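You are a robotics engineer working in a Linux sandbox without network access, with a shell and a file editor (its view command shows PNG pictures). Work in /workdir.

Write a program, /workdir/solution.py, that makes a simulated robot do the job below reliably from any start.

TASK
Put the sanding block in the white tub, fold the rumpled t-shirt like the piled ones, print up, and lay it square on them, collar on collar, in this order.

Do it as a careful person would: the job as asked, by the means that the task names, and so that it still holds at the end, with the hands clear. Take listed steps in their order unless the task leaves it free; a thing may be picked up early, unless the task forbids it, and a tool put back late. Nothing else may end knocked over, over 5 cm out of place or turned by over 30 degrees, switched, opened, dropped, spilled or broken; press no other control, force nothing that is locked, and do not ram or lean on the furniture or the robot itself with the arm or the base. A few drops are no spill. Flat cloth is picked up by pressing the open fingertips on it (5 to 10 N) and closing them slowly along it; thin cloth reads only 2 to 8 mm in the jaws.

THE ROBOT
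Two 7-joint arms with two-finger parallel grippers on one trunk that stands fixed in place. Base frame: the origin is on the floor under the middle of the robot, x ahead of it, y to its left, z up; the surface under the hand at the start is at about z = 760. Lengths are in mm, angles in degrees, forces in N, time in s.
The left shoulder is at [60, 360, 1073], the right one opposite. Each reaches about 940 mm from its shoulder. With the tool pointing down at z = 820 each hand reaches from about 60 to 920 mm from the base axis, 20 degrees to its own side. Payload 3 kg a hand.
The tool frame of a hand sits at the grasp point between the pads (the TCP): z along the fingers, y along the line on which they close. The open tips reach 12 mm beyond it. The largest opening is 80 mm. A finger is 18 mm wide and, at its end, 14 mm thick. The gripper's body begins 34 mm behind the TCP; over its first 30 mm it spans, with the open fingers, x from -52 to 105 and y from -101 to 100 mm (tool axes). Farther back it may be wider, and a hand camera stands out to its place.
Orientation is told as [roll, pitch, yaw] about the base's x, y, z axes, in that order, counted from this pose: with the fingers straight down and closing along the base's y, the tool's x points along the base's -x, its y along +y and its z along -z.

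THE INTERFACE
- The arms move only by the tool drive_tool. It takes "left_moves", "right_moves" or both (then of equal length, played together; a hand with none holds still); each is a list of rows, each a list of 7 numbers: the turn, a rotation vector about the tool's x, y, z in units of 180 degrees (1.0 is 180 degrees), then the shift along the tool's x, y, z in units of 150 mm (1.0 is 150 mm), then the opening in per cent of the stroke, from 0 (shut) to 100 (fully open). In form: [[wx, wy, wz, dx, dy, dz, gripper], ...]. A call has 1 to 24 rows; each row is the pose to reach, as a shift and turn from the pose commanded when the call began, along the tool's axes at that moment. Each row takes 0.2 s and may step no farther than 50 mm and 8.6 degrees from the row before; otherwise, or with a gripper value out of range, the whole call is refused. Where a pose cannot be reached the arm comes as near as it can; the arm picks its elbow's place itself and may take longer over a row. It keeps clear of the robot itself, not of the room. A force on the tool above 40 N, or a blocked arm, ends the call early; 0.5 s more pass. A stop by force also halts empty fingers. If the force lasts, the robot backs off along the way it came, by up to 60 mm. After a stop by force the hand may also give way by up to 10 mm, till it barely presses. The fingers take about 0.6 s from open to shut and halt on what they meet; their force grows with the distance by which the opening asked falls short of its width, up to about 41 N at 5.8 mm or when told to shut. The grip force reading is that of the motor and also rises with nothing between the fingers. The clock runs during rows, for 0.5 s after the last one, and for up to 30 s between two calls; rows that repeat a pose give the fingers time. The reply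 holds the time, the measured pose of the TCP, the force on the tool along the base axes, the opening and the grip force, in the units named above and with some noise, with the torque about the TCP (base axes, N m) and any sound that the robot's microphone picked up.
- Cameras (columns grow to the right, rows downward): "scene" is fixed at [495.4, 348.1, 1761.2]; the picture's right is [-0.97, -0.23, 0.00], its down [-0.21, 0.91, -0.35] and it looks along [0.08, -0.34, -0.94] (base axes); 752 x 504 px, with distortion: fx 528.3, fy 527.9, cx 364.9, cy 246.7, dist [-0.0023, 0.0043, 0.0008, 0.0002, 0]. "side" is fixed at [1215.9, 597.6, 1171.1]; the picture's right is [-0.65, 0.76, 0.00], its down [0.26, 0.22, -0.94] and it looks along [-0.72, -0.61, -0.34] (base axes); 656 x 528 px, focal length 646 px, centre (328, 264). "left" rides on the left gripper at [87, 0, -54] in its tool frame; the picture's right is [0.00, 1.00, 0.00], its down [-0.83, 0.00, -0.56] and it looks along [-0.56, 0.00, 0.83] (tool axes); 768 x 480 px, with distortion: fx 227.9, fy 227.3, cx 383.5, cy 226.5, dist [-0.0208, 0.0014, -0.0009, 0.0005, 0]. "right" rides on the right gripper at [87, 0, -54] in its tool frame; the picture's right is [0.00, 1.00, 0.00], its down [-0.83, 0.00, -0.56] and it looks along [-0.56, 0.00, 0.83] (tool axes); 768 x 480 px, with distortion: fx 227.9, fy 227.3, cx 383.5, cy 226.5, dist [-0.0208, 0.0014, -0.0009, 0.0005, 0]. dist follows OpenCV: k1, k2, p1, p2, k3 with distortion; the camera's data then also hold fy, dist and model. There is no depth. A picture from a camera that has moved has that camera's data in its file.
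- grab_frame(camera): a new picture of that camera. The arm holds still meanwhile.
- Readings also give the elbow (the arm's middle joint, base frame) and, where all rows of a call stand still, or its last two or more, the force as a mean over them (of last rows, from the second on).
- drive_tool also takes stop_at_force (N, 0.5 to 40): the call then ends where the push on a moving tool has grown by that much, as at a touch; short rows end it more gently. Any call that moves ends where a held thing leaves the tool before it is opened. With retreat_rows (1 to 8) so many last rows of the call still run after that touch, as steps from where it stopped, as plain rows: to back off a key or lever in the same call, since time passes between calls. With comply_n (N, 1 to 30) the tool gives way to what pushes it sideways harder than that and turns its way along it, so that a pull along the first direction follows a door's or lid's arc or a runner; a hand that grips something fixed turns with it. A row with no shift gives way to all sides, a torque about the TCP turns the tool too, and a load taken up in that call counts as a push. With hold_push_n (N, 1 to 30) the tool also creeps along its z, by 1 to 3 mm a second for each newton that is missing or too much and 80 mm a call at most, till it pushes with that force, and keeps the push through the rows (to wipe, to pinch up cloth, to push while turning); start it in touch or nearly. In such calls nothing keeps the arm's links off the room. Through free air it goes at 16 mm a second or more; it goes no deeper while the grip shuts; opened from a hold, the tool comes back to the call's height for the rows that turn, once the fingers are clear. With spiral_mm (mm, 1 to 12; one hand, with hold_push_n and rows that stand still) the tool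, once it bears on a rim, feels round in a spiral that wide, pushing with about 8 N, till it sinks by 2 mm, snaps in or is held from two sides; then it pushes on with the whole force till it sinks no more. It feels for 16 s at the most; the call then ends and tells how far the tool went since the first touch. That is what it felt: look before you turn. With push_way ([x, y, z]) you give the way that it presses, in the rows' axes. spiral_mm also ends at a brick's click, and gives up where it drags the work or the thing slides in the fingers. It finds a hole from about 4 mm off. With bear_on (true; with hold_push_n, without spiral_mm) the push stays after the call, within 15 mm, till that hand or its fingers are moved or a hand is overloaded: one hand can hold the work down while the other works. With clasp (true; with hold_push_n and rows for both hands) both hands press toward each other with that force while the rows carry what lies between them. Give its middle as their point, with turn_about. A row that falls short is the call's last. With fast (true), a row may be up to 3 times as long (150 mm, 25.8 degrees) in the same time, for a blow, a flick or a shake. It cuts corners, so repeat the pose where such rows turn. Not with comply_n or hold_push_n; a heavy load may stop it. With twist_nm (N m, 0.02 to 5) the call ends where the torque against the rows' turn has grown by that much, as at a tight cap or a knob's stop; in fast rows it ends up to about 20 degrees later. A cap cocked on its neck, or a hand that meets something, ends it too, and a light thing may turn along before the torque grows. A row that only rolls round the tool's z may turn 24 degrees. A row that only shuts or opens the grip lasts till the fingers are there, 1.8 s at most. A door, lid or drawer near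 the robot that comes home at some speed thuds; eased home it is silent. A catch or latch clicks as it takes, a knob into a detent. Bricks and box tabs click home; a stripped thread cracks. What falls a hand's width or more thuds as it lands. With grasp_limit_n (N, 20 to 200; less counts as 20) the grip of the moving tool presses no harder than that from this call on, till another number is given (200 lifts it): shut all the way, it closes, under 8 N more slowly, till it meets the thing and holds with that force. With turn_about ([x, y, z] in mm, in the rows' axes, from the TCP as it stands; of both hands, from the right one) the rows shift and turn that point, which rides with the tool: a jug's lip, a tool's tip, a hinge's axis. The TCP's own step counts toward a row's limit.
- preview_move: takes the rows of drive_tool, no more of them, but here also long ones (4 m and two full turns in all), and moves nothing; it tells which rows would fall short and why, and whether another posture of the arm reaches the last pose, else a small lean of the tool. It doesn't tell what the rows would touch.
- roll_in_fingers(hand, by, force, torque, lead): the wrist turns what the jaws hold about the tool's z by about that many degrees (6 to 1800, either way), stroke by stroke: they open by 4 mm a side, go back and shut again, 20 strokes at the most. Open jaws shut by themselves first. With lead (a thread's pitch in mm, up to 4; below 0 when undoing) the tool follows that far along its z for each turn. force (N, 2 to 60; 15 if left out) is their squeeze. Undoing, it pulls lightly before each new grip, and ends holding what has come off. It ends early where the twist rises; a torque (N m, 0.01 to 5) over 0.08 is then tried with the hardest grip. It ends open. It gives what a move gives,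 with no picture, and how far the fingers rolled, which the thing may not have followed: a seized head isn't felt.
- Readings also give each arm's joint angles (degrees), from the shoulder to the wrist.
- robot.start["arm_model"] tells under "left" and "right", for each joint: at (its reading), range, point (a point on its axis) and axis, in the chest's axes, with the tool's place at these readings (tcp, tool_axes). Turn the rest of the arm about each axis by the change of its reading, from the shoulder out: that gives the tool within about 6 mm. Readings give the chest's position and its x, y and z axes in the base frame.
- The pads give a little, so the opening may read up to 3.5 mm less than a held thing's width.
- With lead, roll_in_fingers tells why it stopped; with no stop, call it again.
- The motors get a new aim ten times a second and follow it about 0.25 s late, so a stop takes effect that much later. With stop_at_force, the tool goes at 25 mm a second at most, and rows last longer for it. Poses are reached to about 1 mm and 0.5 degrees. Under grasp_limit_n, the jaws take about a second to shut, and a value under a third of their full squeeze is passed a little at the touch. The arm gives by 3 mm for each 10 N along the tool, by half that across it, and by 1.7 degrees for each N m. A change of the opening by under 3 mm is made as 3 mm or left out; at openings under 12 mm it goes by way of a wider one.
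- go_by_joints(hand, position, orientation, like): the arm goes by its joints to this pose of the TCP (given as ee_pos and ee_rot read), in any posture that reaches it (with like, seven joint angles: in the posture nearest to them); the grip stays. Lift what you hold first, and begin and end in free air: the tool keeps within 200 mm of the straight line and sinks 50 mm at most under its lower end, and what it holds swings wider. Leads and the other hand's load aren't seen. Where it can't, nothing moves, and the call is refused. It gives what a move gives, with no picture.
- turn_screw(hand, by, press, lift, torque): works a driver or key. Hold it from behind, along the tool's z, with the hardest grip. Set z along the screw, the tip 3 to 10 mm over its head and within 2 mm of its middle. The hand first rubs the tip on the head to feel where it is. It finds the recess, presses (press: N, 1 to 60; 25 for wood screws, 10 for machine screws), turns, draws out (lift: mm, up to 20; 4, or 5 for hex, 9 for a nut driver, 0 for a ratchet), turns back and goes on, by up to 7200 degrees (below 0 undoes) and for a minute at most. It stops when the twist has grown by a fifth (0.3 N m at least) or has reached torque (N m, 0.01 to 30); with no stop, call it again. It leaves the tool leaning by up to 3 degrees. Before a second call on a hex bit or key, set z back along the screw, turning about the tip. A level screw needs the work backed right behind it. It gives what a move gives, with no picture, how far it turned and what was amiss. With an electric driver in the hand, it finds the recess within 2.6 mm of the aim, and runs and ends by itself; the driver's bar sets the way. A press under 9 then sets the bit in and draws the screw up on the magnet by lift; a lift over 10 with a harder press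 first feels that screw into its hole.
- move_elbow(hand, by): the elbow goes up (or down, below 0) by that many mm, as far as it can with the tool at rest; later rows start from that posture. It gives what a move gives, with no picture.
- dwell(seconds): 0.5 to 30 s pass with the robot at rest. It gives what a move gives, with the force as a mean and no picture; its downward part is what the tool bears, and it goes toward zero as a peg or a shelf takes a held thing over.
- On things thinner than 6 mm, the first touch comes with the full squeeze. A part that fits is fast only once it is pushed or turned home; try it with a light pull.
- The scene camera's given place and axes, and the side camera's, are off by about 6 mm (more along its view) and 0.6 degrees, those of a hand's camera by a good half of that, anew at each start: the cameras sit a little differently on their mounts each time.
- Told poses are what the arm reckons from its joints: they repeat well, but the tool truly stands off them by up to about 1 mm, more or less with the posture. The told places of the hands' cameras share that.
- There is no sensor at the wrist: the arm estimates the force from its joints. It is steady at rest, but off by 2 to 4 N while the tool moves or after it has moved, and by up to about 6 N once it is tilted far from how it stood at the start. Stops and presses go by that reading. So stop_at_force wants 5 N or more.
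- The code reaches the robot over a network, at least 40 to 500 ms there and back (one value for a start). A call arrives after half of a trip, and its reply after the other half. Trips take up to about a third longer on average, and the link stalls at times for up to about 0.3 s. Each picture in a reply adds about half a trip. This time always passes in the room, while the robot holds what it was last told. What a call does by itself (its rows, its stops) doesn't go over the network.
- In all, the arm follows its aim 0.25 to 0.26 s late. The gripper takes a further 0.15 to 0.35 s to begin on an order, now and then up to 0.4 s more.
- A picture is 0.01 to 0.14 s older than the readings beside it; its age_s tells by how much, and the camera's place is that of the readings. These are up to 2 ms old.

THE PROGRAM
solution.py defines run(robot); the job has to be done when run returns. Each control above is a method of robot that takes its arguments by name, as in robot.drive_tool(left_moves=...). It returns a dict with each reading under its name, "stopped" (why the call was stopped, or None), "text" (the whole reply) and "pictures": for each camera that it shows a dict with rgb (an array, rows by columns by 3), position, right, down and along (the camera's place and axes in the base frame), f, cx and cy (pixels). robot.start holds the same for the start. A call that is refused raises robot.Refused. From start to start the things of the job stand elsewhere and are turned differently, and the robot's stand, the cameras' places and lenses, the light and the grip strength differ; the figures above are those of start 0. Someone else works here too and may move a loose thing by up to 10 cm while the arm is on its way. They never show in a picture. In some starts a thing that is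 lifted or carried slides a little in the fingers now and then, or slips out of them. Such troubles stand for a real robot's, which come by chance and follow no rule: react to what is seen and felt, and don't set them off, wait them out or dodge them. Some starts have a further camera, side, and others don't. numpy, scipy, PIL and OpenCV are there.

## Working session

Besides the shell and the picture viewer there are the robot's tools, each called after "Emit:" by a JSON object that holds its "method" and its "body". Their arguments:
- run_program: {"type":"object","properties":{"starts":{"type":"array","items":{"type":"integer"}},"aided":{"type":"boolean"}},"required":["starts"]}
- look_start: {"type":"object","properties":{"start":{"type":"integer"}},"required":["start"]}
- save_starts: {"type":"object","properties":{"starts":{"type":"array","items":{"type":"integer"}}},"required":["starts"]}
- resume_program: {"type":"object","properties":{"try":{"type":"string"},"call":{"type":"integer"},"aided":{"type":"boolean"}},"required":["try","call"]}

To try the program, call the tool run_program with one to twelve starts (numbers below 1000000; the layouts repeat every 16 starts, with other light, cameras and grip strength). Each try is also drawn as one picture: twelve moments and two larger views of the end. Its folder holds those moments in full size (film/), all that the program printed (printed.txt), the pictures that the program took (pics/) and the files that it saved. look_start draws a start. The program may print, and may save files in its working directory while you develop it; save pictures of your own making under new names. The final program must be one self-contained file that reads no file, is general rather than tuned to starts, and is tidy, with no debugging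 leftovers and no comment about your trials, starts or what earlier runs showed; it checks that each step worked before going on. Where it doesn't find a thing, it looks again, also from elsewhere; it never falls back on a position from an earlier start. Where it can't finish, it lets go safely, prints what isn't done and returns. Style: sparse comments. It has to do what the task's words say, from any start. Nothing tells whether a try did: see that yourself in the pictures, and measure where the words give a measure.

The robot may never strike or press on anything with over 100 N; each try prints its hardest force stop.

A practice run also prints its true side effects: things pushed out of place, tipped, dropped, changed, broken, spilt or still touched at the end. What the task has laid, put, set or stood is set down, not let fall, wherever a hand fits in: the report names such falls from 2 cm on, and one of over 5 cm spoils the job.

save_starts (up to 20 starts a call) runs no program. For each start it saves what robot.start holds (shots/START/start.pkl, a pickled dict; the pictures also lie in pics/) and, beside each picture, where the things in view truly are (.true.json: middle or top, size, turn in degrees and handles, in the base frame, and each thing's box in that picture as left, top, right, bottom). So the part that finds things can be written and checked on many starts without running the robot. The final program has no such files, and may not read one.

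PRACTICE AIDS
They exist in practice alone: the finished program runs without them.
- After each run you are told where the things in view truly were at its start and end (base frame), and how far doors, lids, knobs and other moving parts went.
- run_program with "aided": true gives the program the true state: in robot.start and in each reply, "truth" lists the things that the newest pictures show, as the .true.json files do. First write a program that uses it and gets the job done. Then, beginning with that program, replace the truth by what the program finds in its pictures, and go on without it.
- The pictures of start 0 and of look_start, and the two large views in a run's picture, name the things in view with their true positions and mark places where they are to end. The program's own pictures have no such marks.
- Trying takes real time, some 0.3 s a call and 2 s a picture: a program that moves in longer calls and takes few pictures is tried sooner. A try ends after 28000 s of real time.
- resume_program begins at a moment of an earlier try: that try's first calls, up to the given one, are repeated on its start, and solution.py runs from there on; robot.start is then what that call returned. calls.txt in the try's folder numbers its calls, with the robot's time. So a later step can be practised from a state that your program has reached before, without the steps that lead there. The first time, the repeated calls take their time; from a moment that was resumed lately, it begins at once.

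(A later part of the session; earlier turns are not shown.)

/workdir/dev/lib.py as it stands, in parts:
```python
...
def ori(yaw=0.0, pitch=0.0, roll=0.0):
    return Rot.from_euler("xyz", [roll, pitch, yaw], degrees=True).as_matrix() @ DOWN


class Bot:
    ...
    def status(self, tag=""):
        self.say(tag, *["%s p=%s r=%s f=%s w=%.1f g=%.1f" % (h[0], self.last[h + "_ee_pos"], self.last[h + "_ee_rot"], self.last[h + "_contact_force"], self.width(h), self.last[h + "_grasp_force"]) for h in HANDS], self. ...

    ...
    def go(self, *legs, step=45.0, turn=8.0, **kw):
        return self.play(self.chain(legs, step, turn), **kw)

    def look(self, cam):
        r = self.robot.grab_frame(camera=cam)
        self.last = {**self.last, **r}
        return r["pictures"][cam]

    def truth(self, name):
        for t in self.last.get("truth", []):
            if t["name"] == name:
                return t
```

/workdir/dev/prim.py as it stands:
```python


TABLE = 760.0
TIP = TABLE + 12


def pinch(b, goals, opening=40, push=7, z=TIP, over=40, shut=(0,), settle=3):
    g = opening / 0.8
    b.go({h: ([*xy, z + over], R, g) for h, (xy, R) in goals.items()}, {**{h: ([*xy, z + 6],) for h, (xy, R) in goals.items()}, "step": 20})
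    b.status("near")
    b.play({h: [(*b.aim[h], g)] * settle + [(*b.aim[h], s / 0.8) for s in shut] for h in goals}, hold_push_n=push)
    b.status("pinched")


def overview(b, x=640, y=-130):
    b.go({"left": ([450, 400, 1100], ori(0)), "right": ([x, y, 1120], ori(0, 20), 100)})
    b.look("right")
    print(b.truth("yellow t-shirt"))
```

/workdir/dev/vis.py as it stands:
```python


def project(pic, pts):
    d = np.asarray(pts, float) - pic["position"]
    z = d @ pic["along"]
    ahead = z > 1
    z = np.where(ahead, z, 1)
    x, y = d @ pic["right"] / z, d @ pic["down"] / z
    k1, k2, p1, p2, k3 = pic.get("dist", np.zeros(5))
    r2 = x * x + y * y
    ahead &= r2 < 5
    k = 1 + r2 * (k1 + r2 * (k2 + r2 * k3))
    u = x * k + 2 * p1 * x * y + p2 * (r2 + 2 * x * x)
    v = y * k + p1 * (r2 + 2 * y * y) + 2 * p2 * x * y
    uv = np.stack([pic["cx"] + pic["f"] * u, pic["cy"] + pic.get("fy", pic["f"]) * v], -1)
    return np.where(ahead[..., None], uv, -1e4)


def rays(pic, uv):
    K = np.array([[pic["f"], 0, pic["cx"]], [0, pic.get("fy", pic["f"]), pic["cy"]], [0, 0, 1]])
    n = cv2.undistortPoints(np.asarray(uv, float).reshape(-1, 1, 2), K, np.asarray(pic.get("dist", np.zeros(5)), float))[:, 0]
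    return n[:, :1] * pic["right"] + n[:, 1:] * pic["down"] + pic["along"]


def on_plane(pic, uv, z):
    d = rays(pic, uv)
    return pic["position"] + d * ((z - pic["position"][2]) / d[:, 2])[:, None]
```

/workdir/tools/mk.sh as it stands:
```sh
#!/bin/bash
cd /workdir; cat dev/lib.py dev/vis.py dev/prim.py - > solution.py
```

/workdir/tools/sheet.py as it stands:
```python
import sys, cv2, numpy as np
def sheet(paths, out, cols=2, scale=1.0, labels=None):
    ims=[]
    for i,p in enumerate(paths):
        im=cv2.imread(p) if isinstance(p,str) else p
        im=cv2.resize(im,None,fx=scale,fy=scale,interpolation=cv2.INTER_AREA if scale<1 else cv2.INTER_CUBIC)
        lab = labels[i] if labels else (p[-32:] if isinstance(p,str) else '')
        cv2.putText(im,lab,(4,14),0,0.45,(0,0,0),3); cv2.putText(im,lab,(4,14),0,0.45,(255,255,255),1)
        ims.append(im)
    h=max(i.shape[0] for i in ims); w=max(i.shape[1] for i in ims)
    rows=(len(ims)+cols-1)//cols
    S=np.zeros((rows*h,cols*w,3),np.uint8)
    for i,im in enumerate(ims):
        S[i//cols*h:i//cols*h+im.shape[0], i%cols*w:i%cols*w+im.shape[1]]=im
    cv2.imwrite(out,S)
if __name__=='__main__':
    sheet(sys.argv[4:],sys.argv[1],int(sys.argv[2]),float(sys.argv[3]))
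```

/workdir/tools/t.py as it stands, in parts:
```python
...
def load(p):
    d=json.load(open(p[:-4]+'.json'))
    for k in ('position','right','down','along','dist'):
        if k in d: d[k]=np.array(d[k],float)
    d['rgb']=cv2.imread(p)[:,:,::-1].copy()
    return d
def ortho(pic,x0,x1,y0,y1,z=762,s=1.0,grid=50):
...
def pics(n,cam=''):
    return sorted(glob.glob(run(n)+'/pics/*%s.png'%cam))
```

View /workdir/view/a.jpg

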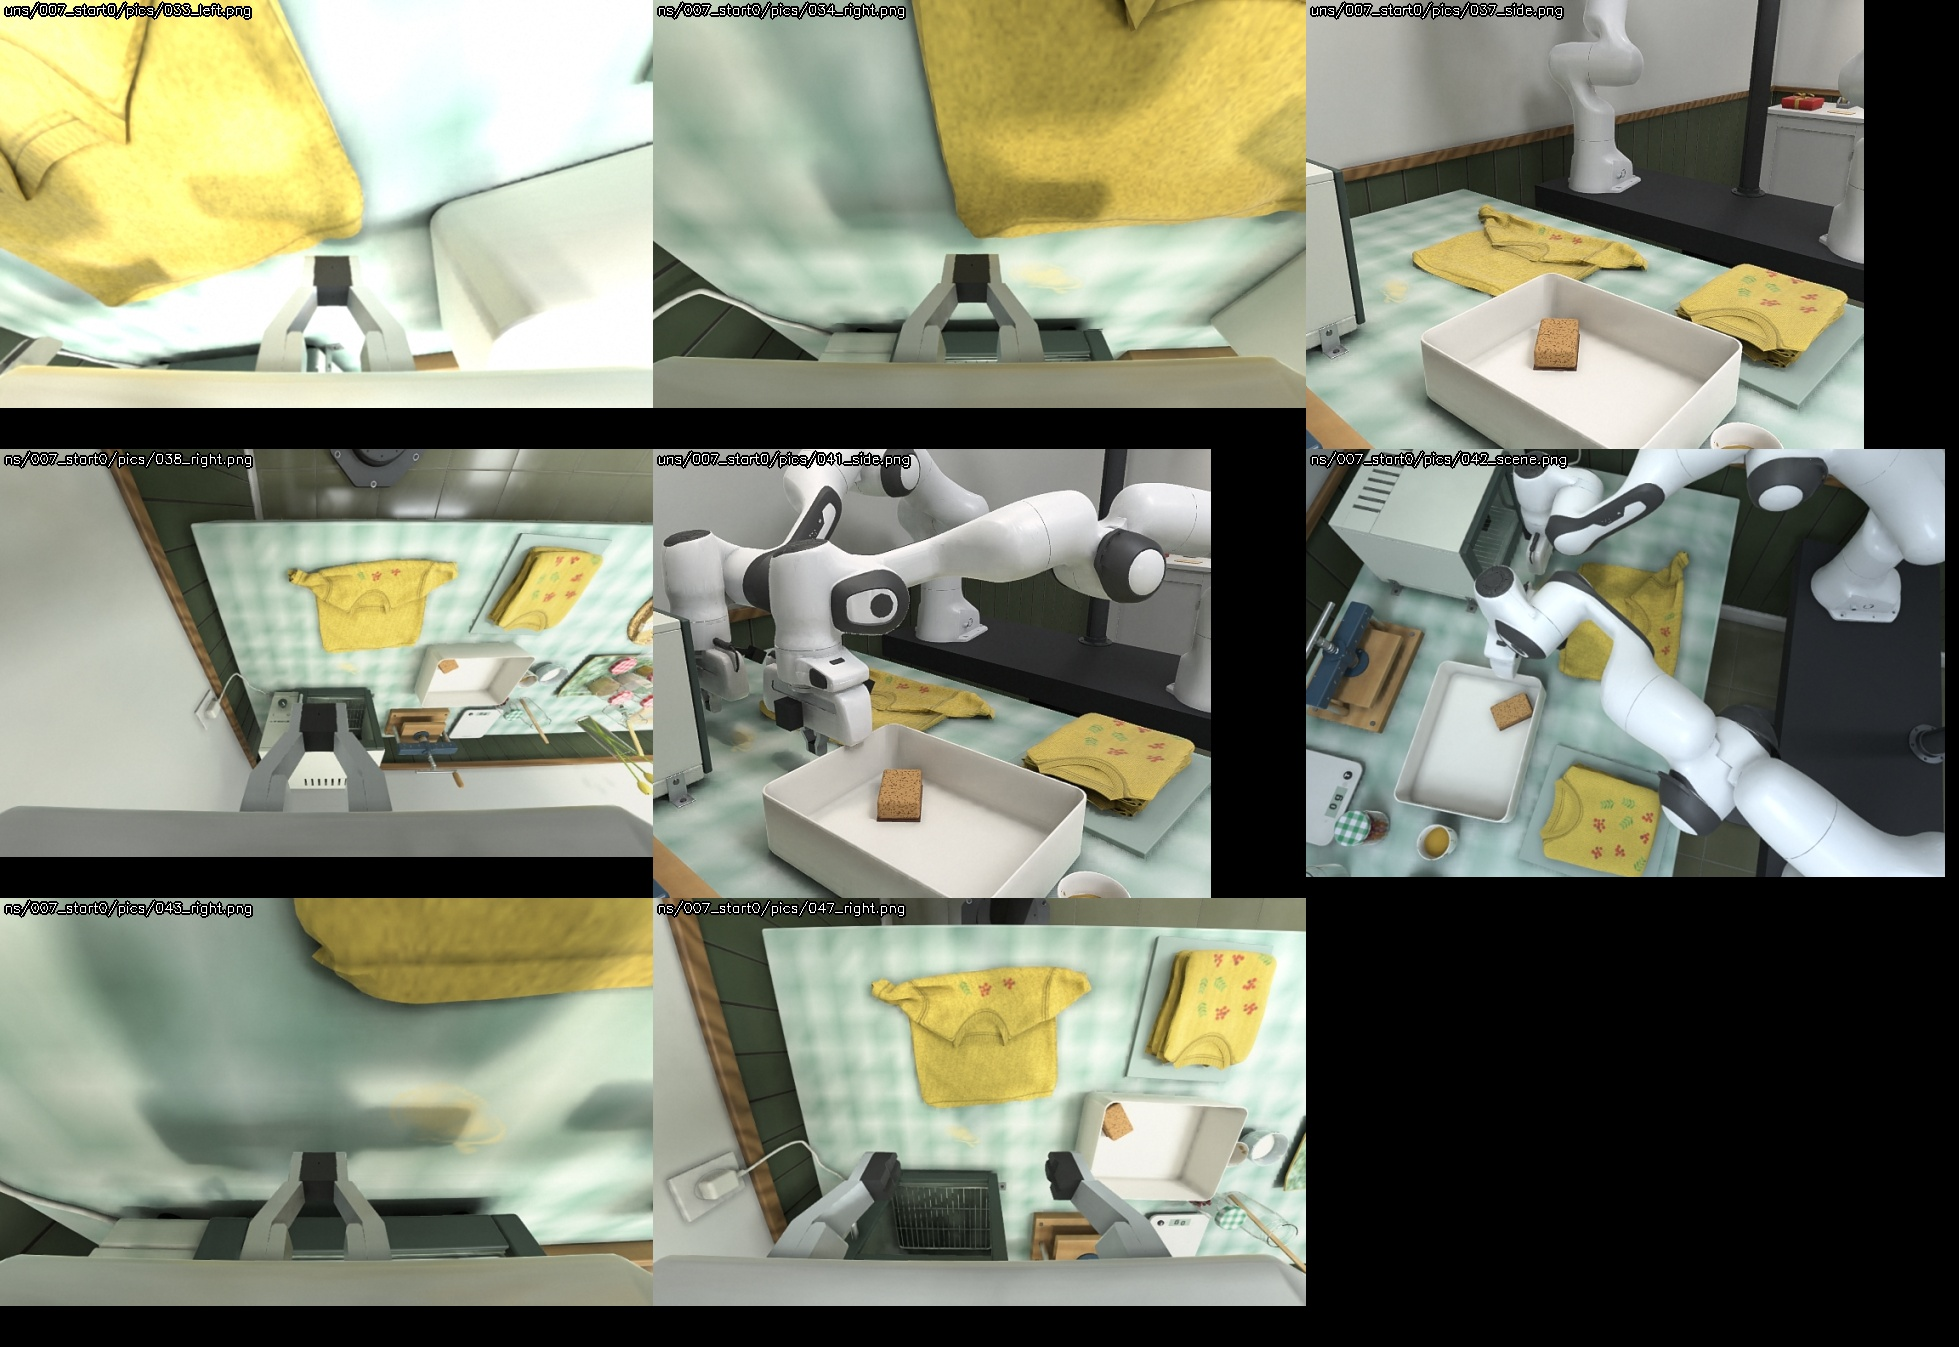

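```bash
cd /workdir; cat >> dev/prim.py <<'E'


def lean(R, way, deg):
    way = np.array([way[0], way[1], 0.0]); way /= np.linalg.norm(way)
    return Rot.from_rotvec(np.radians(deg) * np.cross([0, 0, -1.0], way)).as_matrix() @ R


def must(b, *legs, **kw):
    if not b.go(*legs, **kw):
        b.status("STOP")
        raise SystemExit
E
sed -i 's/^    b.go({h: (\[\*xy, z + over\]/    must(b, {h: ([*xy, z + over]/' dev/prim.py
tools/mk.sh <<'E'

def run(robot):
    b = Bot(robot)
    RL, RR = ori(65), ori(0)
    def two(x, z, yl=-10, yr=-280, t=0, **k):
        return {"left": ([x, yl, z], lean(RL, (1, -0.5), t)), "right": ([x, yr, z], RR), **k}
    b.go({"left": ([680, 22, 900], RL, 50), "right": ([706, -248, 900], RR, 50)})
    pinch(b, {"left": ([680, 22], RL), "right": ([706, -248], RR)})
    b.go({"left": ([670, 22, 830],), "right": ([690, -248, 830],)})
    b.look("left"); b.look("right")
    must(b, two(520, 1050), two(420, 1230))
    b.status("hang")
    b.look("side"); b.look("right")
    must(b, two(380, 1190), two(420, 1130, step=30), two(700, 840, t=10, step=35), two(790, 815, t=15, step=30))
    b.status("laid")
    b.look("side"); b.look("scene"); b.look("right")
    print(b.truth("yellow t-shirt"))
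E
```

```text
(no output)
```

Emit:
{"method": "resume_program", "body": {"try": "runs/006_start0", "call": 18, "aided": true}}

```text
start 0: the program ran to its end; ended at 80 s after 13 calls; force stops 0; side effects: shirt is still touched; sanding block was let fall 3 cm into its place; picture: runs/008_start0/film.png
truly, at the start (base frame, mm): sanding block middle [602.0, -239.0, 774.0], turned -116.0 degrees; shirt tub top [816.0, 253.0, 764.0], turned -90.0 degrees; yellow t-shirt middle [502.0, 30.0, 792.0], its own corners (two of the hem, then the upper outer ends) [[423.0, 34.0, 761.0], [496.0, 34.0, 761.0], [540.0, -74.0, 761.0], [456.0, 112.0, 761.0]], the middle of its top edge [583.0, -2.0, 765.0], 20% lying open; folded yellow t-shirt middle [519.0, 337.0, 800.0], turned -92.0 degrees; folded yellow t-shirt middle [518.0, 326.0, 779.0], turned -94.0 degrees; shirt pile board middle [518.0, 332.0, 764.0], turned -93.0 degrees; drying box door middle [901.0, -226.0, 887.0], turned to 0.0 degrees (shut 0.0, open 110.0); drying box plug middle [820.0, -598.0, 920.0], turned 180.0 degrees; drying box knob middle [894.0, -404.0, 840.0], turned to -35.0 degrees (shut -35.0, open 35.0); white tub middle [816.0, 253.0, 800.0], turned -90.0 degrees; paint cup middle [820.0, 450.0, 790.0], turned -90.0 degrees; drying box cord middle [871.0, -540.0, 791.0]
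truly, at the end (base frame, mm): sanding block middle [759.0, 160.0, 778.0], turned -142.0 degrees; shirt tub top [809.0, 241.0, 764.0], turned -89.0 degrees; yellow t-shirt middle [590.0, -142.0, 769.0], its own corners (two of the hem, then the upper outer ends) [[802.0, 3.0, 800.0], [788.0, -281.0, 800.0], [489.0, -277.0, 765.0], [504.0, 75.0, 768.0]], the middle of its top edge [393.0, -139.0, 762.0], 88% lying open; drying box door middle [901.0, -226.0, 887.0], turned to 0.0 degrees (shut 0.0, open 110.0); white tub middle [809.0, 241.0, 800.0], turned -89.0 degrees; drying box cord middle [871.0, -540.0, 791.0]; press plate middle [1120.0, 150.0, 829.0], slid to -0.0 (shut 0.0, open 14.0); press ram middle [1120.0, 150.0, 861.0], slid to 0.0 (shut 0.0, open 36.0); press screw middle [1120.0, 169.0, 963.0], turned to 0.0 degrees (shut 0.0, open 1620.0); folded yellow t-shirt middle [518.0, 326.0, 779.0], turned -94.0 degrees; folded yellow t-shirt middle [519.0, 337.0, 800.0], turned -92.0 degrees; shirt pile board middle [518.0, 332.0, 764.0], turned -93.0 degrees
truly, parts that move: drying box door turns from 0 (shut) to 110 (open) degrees: 0 at the start, 0 to 0 on the way, 0 at the end; drying box knob turns from -35 (shut) to 35 (open) degrees: -35 at the start, -35 to -35 on the way, -35 at the end; press plate slides from 0 (shut) to 14 (open) mm: -0 at the start, -0 to -0 on the way, -0 at the end; press ram slides from 0 (shut) to 36 (open) mm: 0 at the start, 0 to 0 on the way, 0 at the end; press screw turns from 0 (shut) to 1620 (open) degrees: 0 at the start, 0 to 0 on the way, 0 at the end
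[61.9/7] near l p=[680.2, 23.6, 777.2] r=[0.0, 0.0, 65.0] f=[1.6, 0.3, 0.1] w=40.0 g=0.1 r p=[706.1, -248.7, 779.8] r=[0.2, -0.3, -0.2] f=[-1.0, -0.4, 0.9] w=40.0 g=0.2 None
[68.2/31] pinched l p=[681.2, 22.7, 774.4] r=[-0.3, 0.0, 65.0] f=[1.5, -0.5, 6.9] w=4.3 g=12.5 r p=[706.7, -248.6, 774.8] r=[0.4, -0.4, -0.1] f=[-1.7, 0.9, 7.1] w=2.8 g=40.8 None
[73.6/55] hang l p=[421.0, -11.8, 1226.3] r=[0.3, -0.2, 65.1] f=[1.0, -1.7, 0.7] w=4.3 g=12.3 r p=[421.0, -278.1, 1228.8] r=[-0.4, 0.3, -0.2] f=[-0.7, 0.2, 0.0] w=2.8 g=41.1 None
[79.4/77] laid l p=[789.1, -8.8, 809.3] r=[-14.4, 0.4, 65.1] f=[-0.2, -0.1, -0.2] w=4.3 g=12.6 r p=[788.8, -280.0, 812.1] r=[-0.4, 0.3, -0.1] f=[-0.2, -0.4, 0.7] w=3.1 g=41.1 None
{'name': 'yellow t-shirt', 'centre': [590.0, -142.0, 769.0], 'corners': [[808.0, -279.0, 801.0], [798.0, 9.0, 806.0], [498.0, 89.0, 768.0], [446.0, -315.0, 772.0]], 'top_z': 814.0, 'own_corners': [[802.0, 3.0, 800.0], [788.0, -281.0, 800.0], [489.0, -277.0, 765.0], [504.0, 75.0, 768.0]], 'lies_open': 0.88, 'neck': [393.0, -139.0, 762.0]}
```

```bash
cd /workdir; tail -12 runs/008*/calls.txt;  python3 tools/sheet.py view/a.jpg 3 0.85 $(ls runs/008*/pics/*.png | tail -8)
```

```text
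20 61.9 s drive_tool
21 68.2 s drive_tool
22 69.5 s drive_tool
23 69.7 s grab_frame
24 70.0 s grab_frame
25 73.6 s drive_tool
26 73.8 s grab_frame
27 74.2 s grab_frame
28 79.4 s drive_tool
29 79.6 s grab_frame
30 79.9 s grab_frame
31 80.2 s grab_frame
```

View /workdir/view/a.jpg

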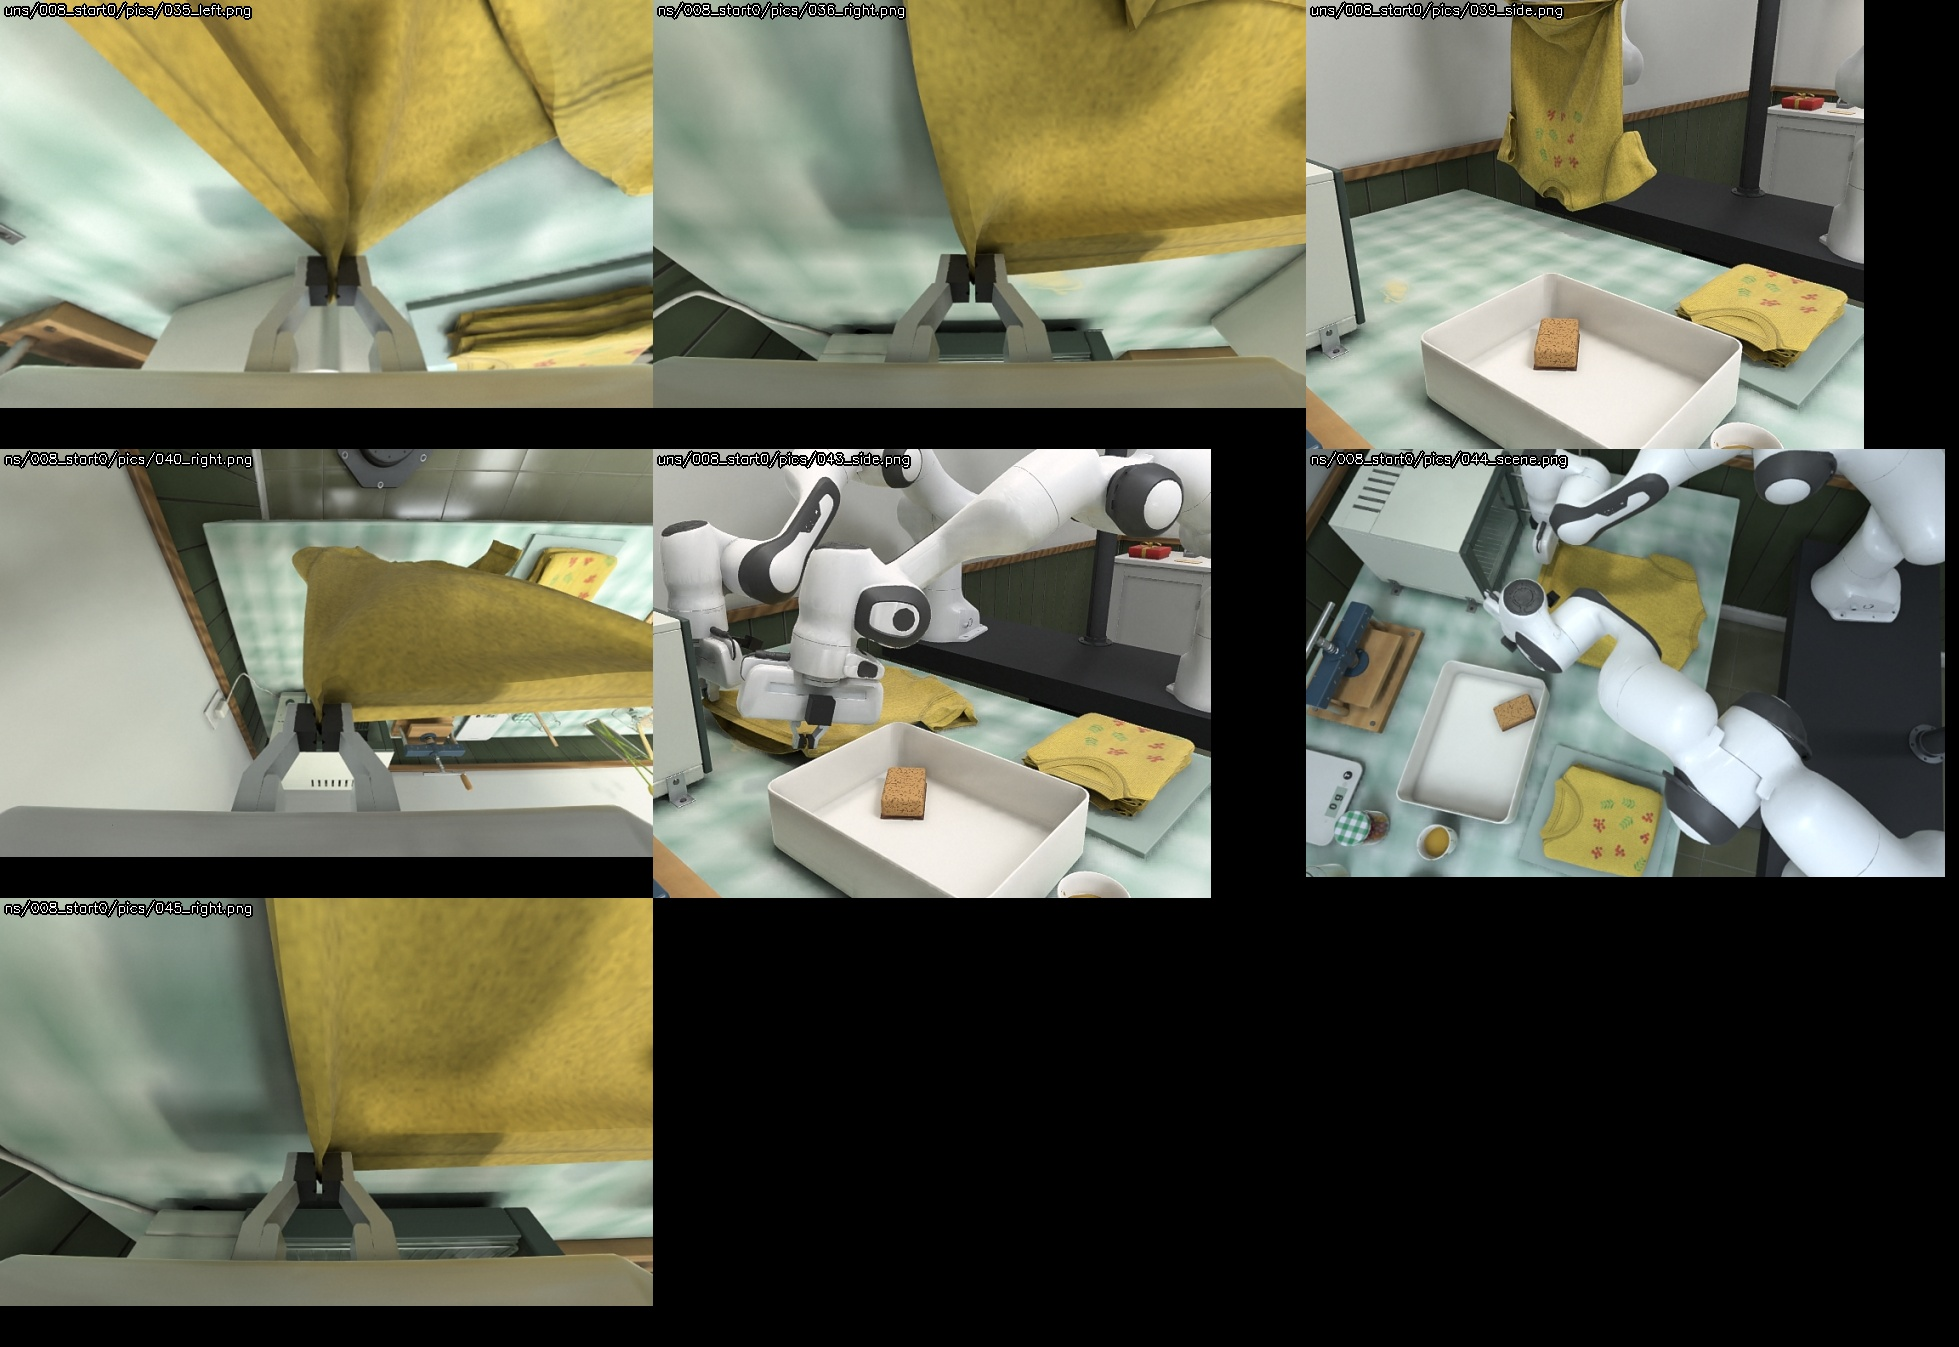

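```bash
cd /workdir; cat >> dev/prim.py <<'E'


SHOULDER = {"left": np.array([60, 360, 1073.0]), "right": np.array([60, -360, 1073.0])}


def stretch(h, p, R):
    d = np.asarray(p, float) - 207 * R[:, 2] - SHOULDER[h]
    u = d - (d @ R[:, 2]) * R[:, 2]
    return np.linalg.norm(d - 88 * u / np.linalg.norm(u))


def reach(h, p, R, limit=700):
    for t in range(0, 60, 1):
        Q = lean(R, np.asarray(p) - SHOULDER[h], t)
        if stretch(h, p, Q) < limit:
            break
    return np.array(p, float), Q
E
tools/mk.sh <<'E'

def run(robot):
    b = Bot(robot)
    RL, RR = ori(75), ori(0)
    c = -95
    def two(x, z, w=135, **k):
        return {"left": reach("left", [x, c + w, z], RL), "right": reach("right", [x, c - w, z], RR), **k}
    must(b, two(380, 1190), two(420, 1130, step=30), two(690, 850, step=35), two(778, 820, step=30))
    b.status("laid")
    must(b, *[{"right": reach("right", [775, c - w, z], RR), "step": 20} for w, z in [(110, 822), (80, 820), (50, 797), (42, 779)]])
    b.look("right")
    must(b, {"right": (None, None, 35)}, {"right": ([770, c - 42, 830],), "step": 25}, {"right": ([700, -330, 900],)})
    must(b, *[{"left": reach("left", [775, c + w, z], RL), "step": 20} for w, z in [(110, 822), (80, 820), (50, 797), (42, 779)]])
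    b.status("left")
    b.look("left")
    must(b, {"left": (None, None, 35)}, {"left": ([765, c + 46, 830],), "step": 25}, {"left": ([650, 50, 1000],)})
    overview(b, 660, -100)
    b.look("side")
E
```

```text
(no output)
```

Emit:
{"method": "resume_program", "body": {"try": "runs/008_start0", "call": 25, "aided": true}}

```text
start 0: the program ran to its end; ended at 85 s after 4 calls; force stops 1, the hardest at 40 N; side effects: shirt is still touched; sanding block was let fall 3 cm into its place; picture: runs/009_start0/film.png
truly, at the start (base frame, mm): sanding block middle [602.0, -239.0, 774.0], turned -116.0 degrees; shirt tub top [816.0, 253.0, 764.0], turned -90.0 degrees; yellow t-shirt middle [502.0, 30.0, 792.0], its own corners (two of the hem, then the upper outer ends) [[423.0, 34.0, 761.0], [496.0, 34.0, 761.0], [540.0, -74.0, 761.0], [456.0, 112.0, 761.0]], the middle of its top edge [583.0, -2.0, 765.0], 20% lying open; folded yellow t-shirt middle [519.0, 337.0, 800.0], turned -92.0 degrees; folded yellow t-shirt middle [518.0, 326.0, 779.0], turned -94.0 degrees; shirt pile board middle [518.0, 332.0, 764.0], turned -93.0 degrees; drying box door middle [901.0, -226.0, 887.0], turned to 0.0 degrees (shut 0.0, open 110.0); drying box plug middle [820.0, -598.0, 920.0], turned 180.0 degrees; drying box knob middle [894.0, -404.0, 840.0], turned to -35.0 degrees (shut -35.0, open 35.0); white tub middle [816.0, 253.0, 800.0], turned -90.0 degrees; paint cup middle [820.0, 450.0, 790.0], turned -90.0 degrees; drying box cord middle [871.0, -540.0, 791.0]
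truly, at the end (base frame, mm): sanding block middle [759.0, 160.0, 778.0], turned -142.0 degrees; shirt tub top [809.0, 241.0, 764.0], turned -89.0 degrees; yellow t-shirt middle [580.0, -86.0, 768.0], its own corners (two of the hem, then the upper outer ends) [[784.0, 46.0, 816.0], [776.0, -143.0, 775.0], [499.0, -243.0, 767.0], [492.0, 127.0, 769.0]], the middle of its top edge [384.0, -92.0, 762.0], 80% lying open; drying box door middle [901.0, -226.0, 887.0], turned to 0.0 degrees (shut 0.0, open 110.0); white tub middle [809.0, 241.0, 800.0], turned -89.0 degrees; drying box knob middle [894.0, -404.0, 840.0], turned to -35.0 degrees (shut -35.0, open 35.0); press plate middle [1120.0, 150.0, 829.0], slid to -0.0 (shut 0.0, open 14.0); press ram middle [1120.0, 150.0, 861.0], slid to 0.0 (shut 0.0, open 36.0); press screw middle [1120.0, 169.0, 963.0], turned to 0.0 degrees (shut 0.0, open 1620.0); folded yellow t-shirt middle [519.0, 337.0, 800.0], turned -92.0 degrees; folded yellow t-shirt middle [518.0, 326.0, 779.0], turned -94.0 degrees; shirt pile board middle [518.0, 332.0, 764.0], turned -93.0 degrees; drying box cord middle [871.0, -540.0, 791.0]; paint cup middle [820.0, 450.0, 790.0], turned -90.0 degrees; kitchen scale tare button middle [1059.0, 375.0, 779.0], slid to -0.0 (shut 0.0, open 2.0); drying box plug middle [820.0, -598.0, 920.0], turned 180.0 degrees
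truly, parts that move: drying box door turns from 0 (shut) to 110 (open) degrees: 0 at the start, 0 to 0 on the way, 0 at the end; drying box knob turns from -35 (shut) to 35 (open) degrees: -35 at the start, -35 to -35 on the way, -35 at the end; press plate slides from 0 (shut) to 14 (open) mm: -0 at the start, -0 to -0 on the way, -0 at the end; press ram slides from 0 (shut) to 36 (open) mm: 0 at the start, 0 to 0 on the way, 0 at the end; press screw turns from 0 (shut) to 1620 (open) degrees: 0 at the start, 0 to 0 on the way, 0 at the end; kitchen scale tare button slides from 0 (shut) to 2 (open) mm: -0 at the start, -0 to -0 on the way, -0 at the end
[78.7/18] laid l p=[777.5, 39.8, 819.3] r=[0.1, 0.1, 74.9] f=[1.5, -2.0, 0.2] w=4.3 g=12.0 r p=[778.4, -227.5, 820.5] r=[-0.1, 0.1, 0.3] f=[-0.9, -0.3, 0.3] w=3.1 g=41.4 None
[85.2/44] STOP l p=[774.2, 31.1, 825.7] r=[-2.4, 2.0, 71.1] f=[-0.9, -0.5, 0.8] w=4.3 g=12.1 r p=[767.1, -155.4, 830.8] r=[-2.3, 2.0, -3.8] f=[0.4, -0.2, 0.9] w=27.9 g=0.1 stopped in row 6 (right hand): the force on the tool passed its limit at 40 N (the readings are from after the stop); the commanded pose is now the measured one
```

```bash
cd /workdir; tail -12 runs/009*/calls.txt; cat > tools/show.py <<'E'
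exec(open('/workdir/tools/t.py').read())
n=int(sys.argv[1]); x0,x1,y0,y1=[int(a) for a in sys.argv[2:6]] if len(sys.argv)>5 else (330,850,-400,220)
ims=[];labs=[]
for p in pics(n):
    if '/000_' in p: continue
    pic=load(p)
    top = pic['along'][2]<-0.9 and pic['position'][2]>950 and 'scene' not in p
    im = ortho(pic,x0,x1,y0,y1,s=min(768/(y1-y0),620/(x1-x0)),z=765) if top else pic['rgb'][:,:,::-1].copy()
    ims.append(im); labs.append(os.path.basename(p))
sheet(ims,'/workdir/view/a.jpg',3 if len(ims)>4 else 2,0.85 if len(ims)>4 else 1.0,labs)
E
python3 tools/show.py 9
```

```text
18 55.5 s drive_tool
19 59.6 s drive_tool
20 61.9 s drive_tool
21 68.2 s drive_tool
22 69.5 s drive_tool
23 69.7 s grab_frame
24 70.0 s grab_frame
25 73.6 s drive_tool
26 78.7 s drive_tool
27 81.3 s drive_tool
28 81.5 s grab_frame
29 85.2 s drive_tool
```

View /workdir/view/a.jpg

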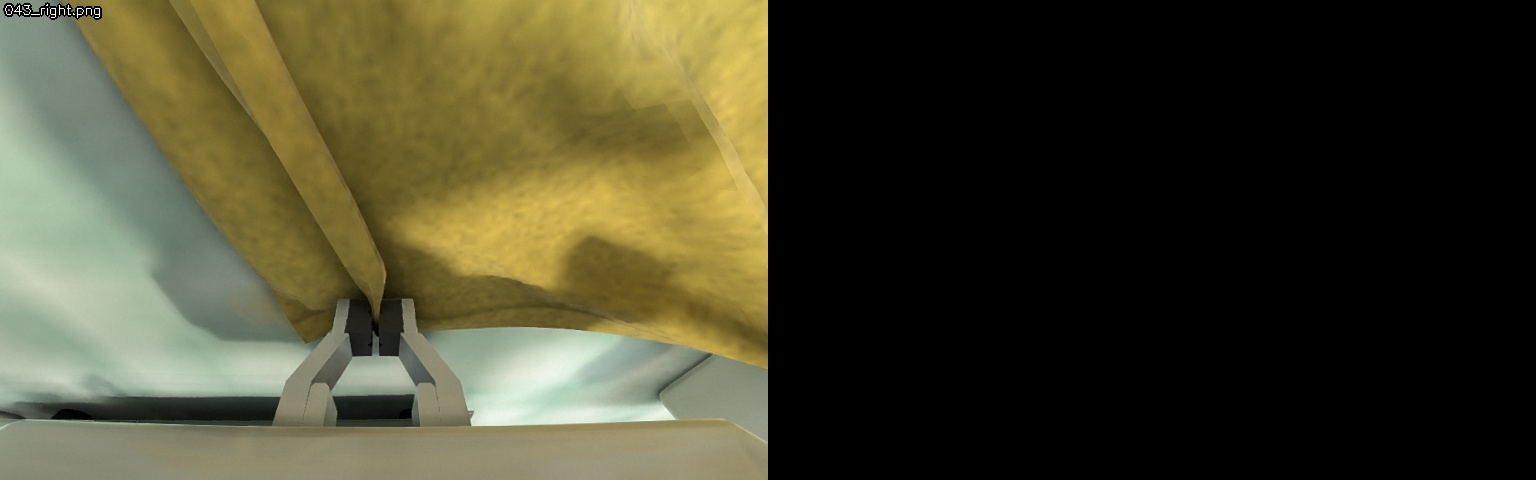

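```bash
cd /workdir; tools/mk.sh <<'E'

def run(robot):
    b = Bot(robot)
    RL, RR = ori(75), ori(0)
    c = -95
    must(b, {"right": (None, None, 35)}, {"right": ([770, c - 50, 800],), "step": 25}, {"right": ([760, c - 90, 830],), "step": 25}, {"right": ([700, -330, 900],)})
    must(b, *[{"left": reach("left", [775, c + w, z], RL), "step": 20} for w, z in [(110, 822), (80, 820), (50, 797), (42, 779)]])
    b.status("left")
    b.look("left")
    must(b, {"left": (None, None, 35)}, {"left": ([765, c + 46, 830],), "step": 25}, {"left": ([650, 50, 1000],)})
    overview(b, 660, -100)
    b.look("side")
E
```

```text
(no output)
```

Emit:
{"method": "resume_program", "body": {"try": "runs/009_start0", "call": 28, "aided": true}}

```text
start 0: the program ran to its end; ended at 96 s after 7 calls; force stops 0; side effects: sanding block was let fall 3 cm into its place; picture: runs/010_start0/film.png
truly, at the start (base frame, mm): sanding block middle [602.0, -239.0, 774.0], turned -116.0 degrees; shirt tub top [816.0, 253.0, 764.0], turned -90.0 degrees; yellow t-shirt middle [502.0, 30.0, 792.0], its own corners (two of the hem, then the upper outer ends) [[423.0, 34.0, 761.0], [496.0, 34.0, 761.0], [540.0, -74.0, 761.0], [456.0, 112.0, 761.0]], the middle of its top edge [583.0, -2.0, 765.0], 20% lying open; folded yellow t-shirt middle [519.0, 337.0, 800.0], turned -92.0 degrees; folded yellow t-shirt middle [518.0, 326.0, 779.0], turned -94.0 degrees; shirt pile board middle [518.0, 332.0, 764.0], turned -93.0 degrees; drying box door middle [901.0, -226.0, 887.0], turned to 0.0 degrees (shut 0.0, open 110.0); drying box plug middle [820.0, -598.0, 920.0], turned 180.0 degrees; drying box knob middle [894.0, -404.0, 840.0], turned to -35.0 degrees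 (shut -35.0, open 35.0); white tub middle [816.0, 253.0, 800.0], turned -90.0 degrees; paint cup middle [820.0, 450.0, 790.0], turned -90.0 degrees; drying box cord middle [871.0, -540.0, 791.0]
truly, at the end (base frame, mm): sanding block middle [759.0, 160.0, 778.0], turned -142.0 degrees; shirt tub top [809.0, 241.0, 764.0], turned -89.0 degrees; yellow t-shirt middle [587.0, -94.0, 768.0], its own corners (two of the hem, then the upper outer ends) [[797.0, -43.0, 774.0], [774.0, -143.0, 775.0], [499.0, -243.0, 766.0], [538.0, 118.0, 769.0]], the middle of its top edge [391.0, -84.0, 762.0], 73% lying open; folded yellow t-shirt middle [519.0, 337.0, 800.0], turned -92.0 degrees; folded yellow t-shirt middle [518.0, 326.0, 779.0], turned -94.0 degrees; shirt pile board middle [518.0, 332.0, 764.0], turned -93.0 degrees; drying box door middle [901.0, -226.0, 887.0], turned to 0.0 degrees (shut 0.0, open 110.0)
truly, parts that move: drying box door turns from 0 (shut) to 110 (open) degrees: 0 at the start, 0 to 0 on the way, 0 at the end; drying box knob turns from -35 (shut) to 35 (open) degrees: -35 at the start, -35 to -35 on the way, -35 at the end; press plate slides from 0 (shut) to 14 (open) mm: -0 at the start, -0 to -0 on the way, -0 at the end; press ram slides from 0 (shut) to 36 (open) mm: 0 at the start, 0 to 0 on the way, 0 at the end; press screw turns from 0 (shut) to 1620 (open) degrees: 0 at the start, 0 to 0 on the way, 0 at the end; kitchen scale tare button slides from 0 (shut) to 2 (open) mm: -0 at the start, -0 to -0 on the way, -0 at the end
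[87.7/24] left l p=[778.2, -53.7, 782.6] r=[-13.2, 3.7, 75.8] f=[1.4, 0.2, 3.0] w=4.3 g=12.6 r p=[700.0, -328.2, 898.6] r=[0.1, 0.0, 0.2] f=[0.5, -0.4, 0.8] w=27.9 g=0.0 None
{'name': 'yellow t-shirt', 'centre': [587.0, -94.0, 768.0], 'corners': [[800.0, -181.0, 766.0], [539.0, 132.0, 765.0], [386.0, -29.0, 762.0], [452.0, -272.0, 767.0]], 'top_z': 795.0, 'own_corners': [[797.0, -43.0, 774.0], [774.0, -143.0, 775.0], [499.0, -243.0, 766.0], [538.0, 118.0, 769.0]], 'lies_open': 0.73, 'neck': [391.0, -84.0, 762.0]}
```

```bash
cd /workdir; tail -7 runs/010*/calls.txt; python3 tools/show.py 10
```

```text
29 85.6 s drive_tool
30 87.7 s drive_tool
31 88.0 s grab_frame
32 92.0 s drive_tool
33 95.5 s drive_tool
34 95.7 s grab_frame
35 96.0 s grab_frame
```

View /workdir/view/a.jpg

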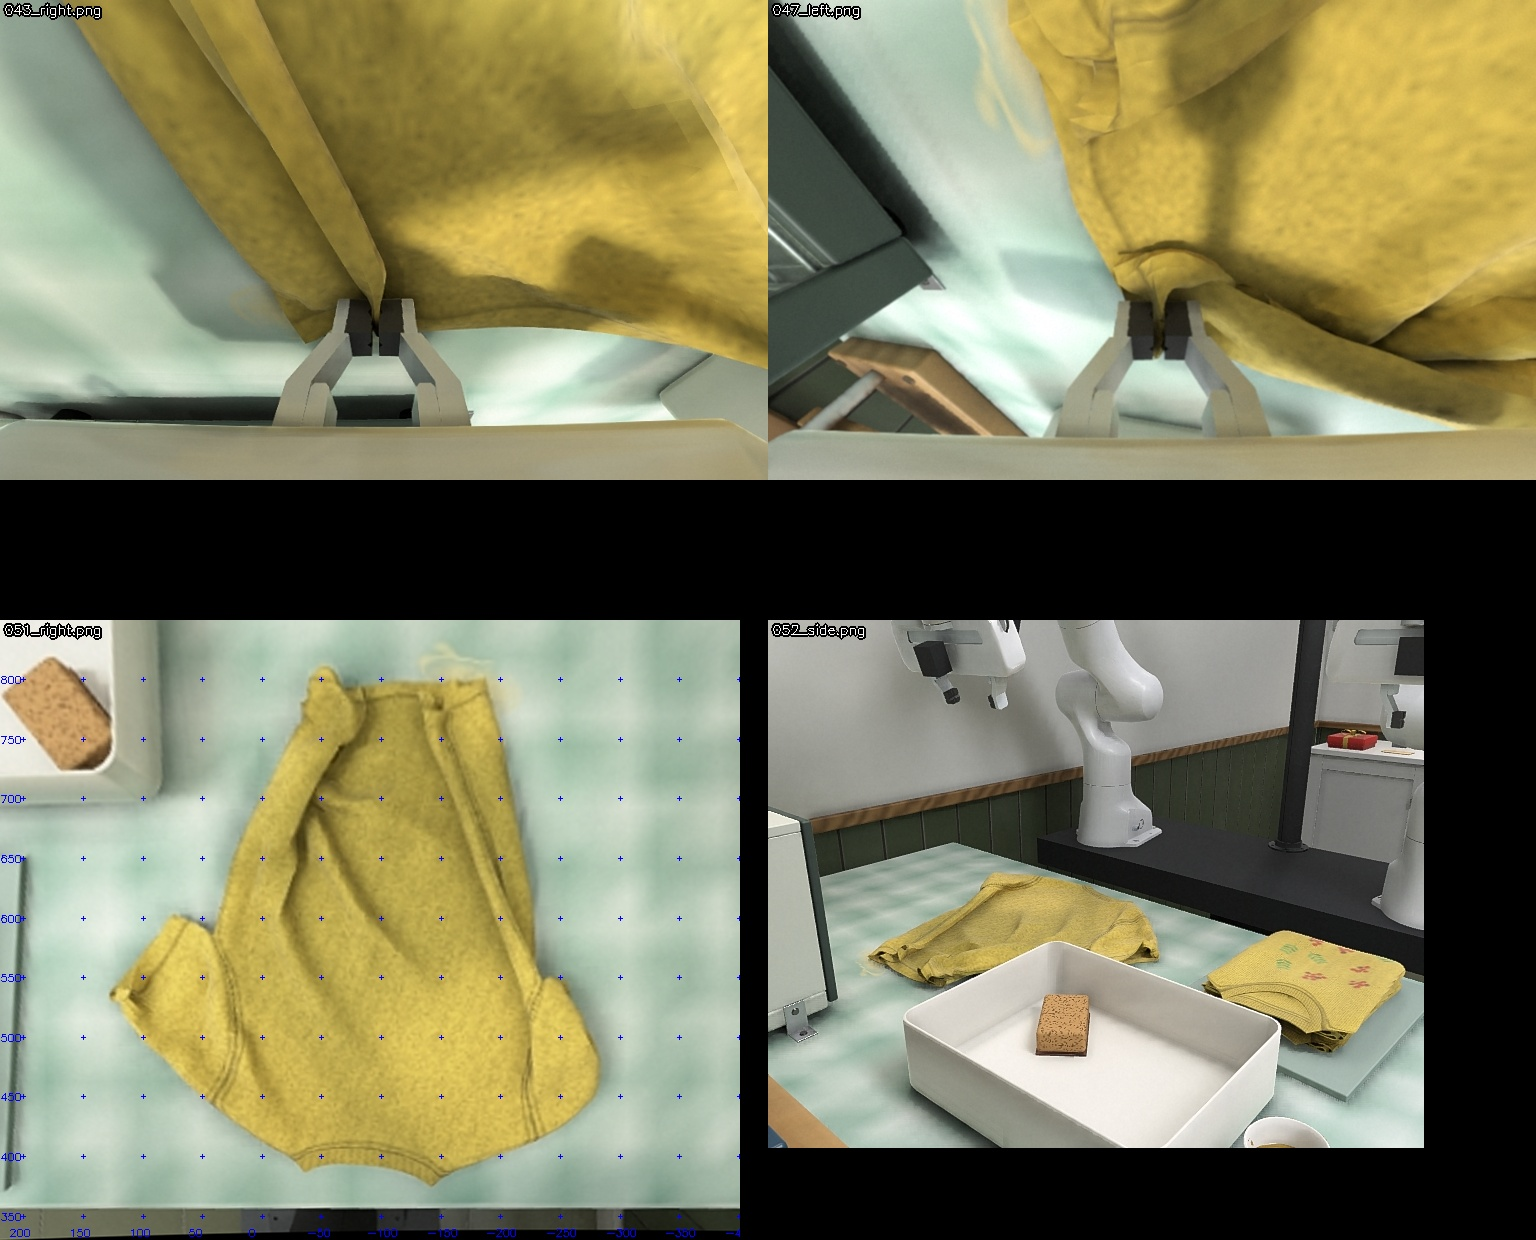

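```bash
cd /workdir; tools/mk.sh <<'E'

def run(robot):
    b = Bot(robot)
    RL, RR = ori(65), ori(0)
    c = -170
    def two(x, z, w=135, **k):
        return {"left": reach("left", [x, c + w, z], RL), "right": reach("right", [x, c - w, z], RR), **k}
    must(b, two(380, 1190), two(420, 1130, step=30), two(680, 830, step=35), two(760, 782, w=139, step=25))
    b.status("laid")
    must(b, {"left": (None, None, 30), "right": (None, None, 30)}, two(760, 850, step=30))
    overview(b, 640, -170)
E
```

```text
(no output)
```

Emit:
{"method": "resume_program", "body": {"try": "runs/008_start0", "call": 25, "aided": true}}

```text
start 0: the program ran to its end; ended at 89 s after 4 calls; force stops 0; side effects: sanding block was let fall 3 cm into its place; picture: runs/011_start0/film.png
truly, at the start (base frame, mm): sanding block middle [602.0, -239.0, 774.0], turned -116.0 degrees; shirt tub top [816.0, 253.0, 764.0], turned -90.0 degrees; yellow t-shirt middle [502.0, 30.0, 792.0], its own corners (two of the hem, then the upper outer ends) [[423.0, 34.0, 761.0], [496.0, 34.0, 761.0], [540.0, -74.0, 761.0], [456.0, 112.0, 761.0]], the middle of its top edge [583.0, -2.0, 765.0], 20% lying open; folded yellow t-shirt middle [519.0, 337.0, 800.0], turned -92.0 degrees; folded yellow t-shirt middle [518.0, 326.0, 779.0], turned -94.0 degrees; shirt pile board middle [518.0, 332.0, 764.0], turned -93.0 degrees; drying box door middle [901.0, -226.0, 887.0], turned to 0.0 degrees (shut 0.0, open 110.0); drying box plug middle [820.0, -598.0, 920.0], turned 180.0 degrees; drying box knob middle [894.0, -404.0, 840.0], turned to -35.0 degrees (shut -35.0, open 35.0); white tub middle [816.0, 253.0, 800.0], turned -90.0 degrees; paint cup middle [820.0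, 450.0, 790.0], turned -90.0 degrees; drying box cord middle [871.0, -540.0, 791.0]
truly, at the end (base frame, mm): sanding block middle [759.0, 160.0, 778.0], turned -142.0 degrees; shirt tub top [809.0, 241.0, 764.0], turned -89.0 degrees; yellow t-shirt middle [555.0, -170.0, 765.0], its own corners (two of the hem, then the upper outer ends) [[780.0, -20.0, 762.0], [761.0, -311.0, 766.0], [465.0, -315.0, 764.0], [464.0, 38.0, 768.0]], the middle of its top edge [359.0, -167.0, 762.0], 90% lying open; folded yellow t-shirt middle [519.0, 337.0, 800.0], turned -92.0 degrees; folded yellow t-shirt middle [518.0, 326.0, 779.0], turned -94.0 degrees; shirt pile board middle [518.0, 332.0, 764.0], turned -93.0 degrees; drying box door middle [901.0, -226.0, 887.0], turned to 0.0 degrees (shut 0.0, open 110.0); drying box knob middle [894.0, -404.0, 840.0], turned to -35.0 degrees (shut -35.0, open 35.0)
truly, parts that move: drying box door turns from 0 (shut) to 110 (open) degrees: 0 at the start, 0 to 0 on the way, 0 at the end; drying box knob turns from -35 (shut) to 35 (open) degrees: -35 at the start, -35 to -35 on the way, -35 at the end; press plate slides from 0 (shut) to 14 (open) mm: -0 at the start, -0 to -0 on the way, -0 at the end; press ram slides from 0 (shut) to 36 (open) mm: 0 at the start, 0 to 0 on the way, 0 at the end; press screw turns from 0 (shut) to 1620 (open) degrees: 0 at the start, 0 to 0 on the way, 0 at the end
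[78.5/19] laid l p=[759.6, -31.7, 783.0] r=[-5.7, 0.6, 64.8] f=[0.9, -3.6, 0.6] w=4.3 g=12.0 r p=[761.0, -306.7, 782.7] r=[0.2, 0.1, 0.4] f=[-1.2, -0.6, 0.3] w=3.1 g=41.4 None
{'name': 'yellow t-shirt', 'centre': [555.0, -170.0, 765.0], 'corners': [[784.0, -25.0, 772.0], [455.0, 45.0, 771.0], [399.0, -323.0, 763.0], [771.0, -312.0, 767.0]], 'top_z': 788.0, 'own_corners': [[780.0, -20.0, 762.0], [761.0, -311.0, 766.0], [465.0, -315.0, 764.0], [464.0, 38.0, 768.0]], 'lies_open': 0.9, 'neck': [359.0, -167.0, 762.0]}
```

```bash
cd /workdir; tail -4 runs/011*/calls.txt; python3 - <<'E'
exec(open('/workdir/tools/t.py').read())
cv2.imwrite('view/a.jpg',ortho(load(pics(11)[-1]),330,830,-430,130,s=1.8,z=765))
E
```

```text
26 78.5 s drive_tool
27 84.9 s drive_tool
28 88.4 s drive_tool
29 88.6 s grab_frame
```

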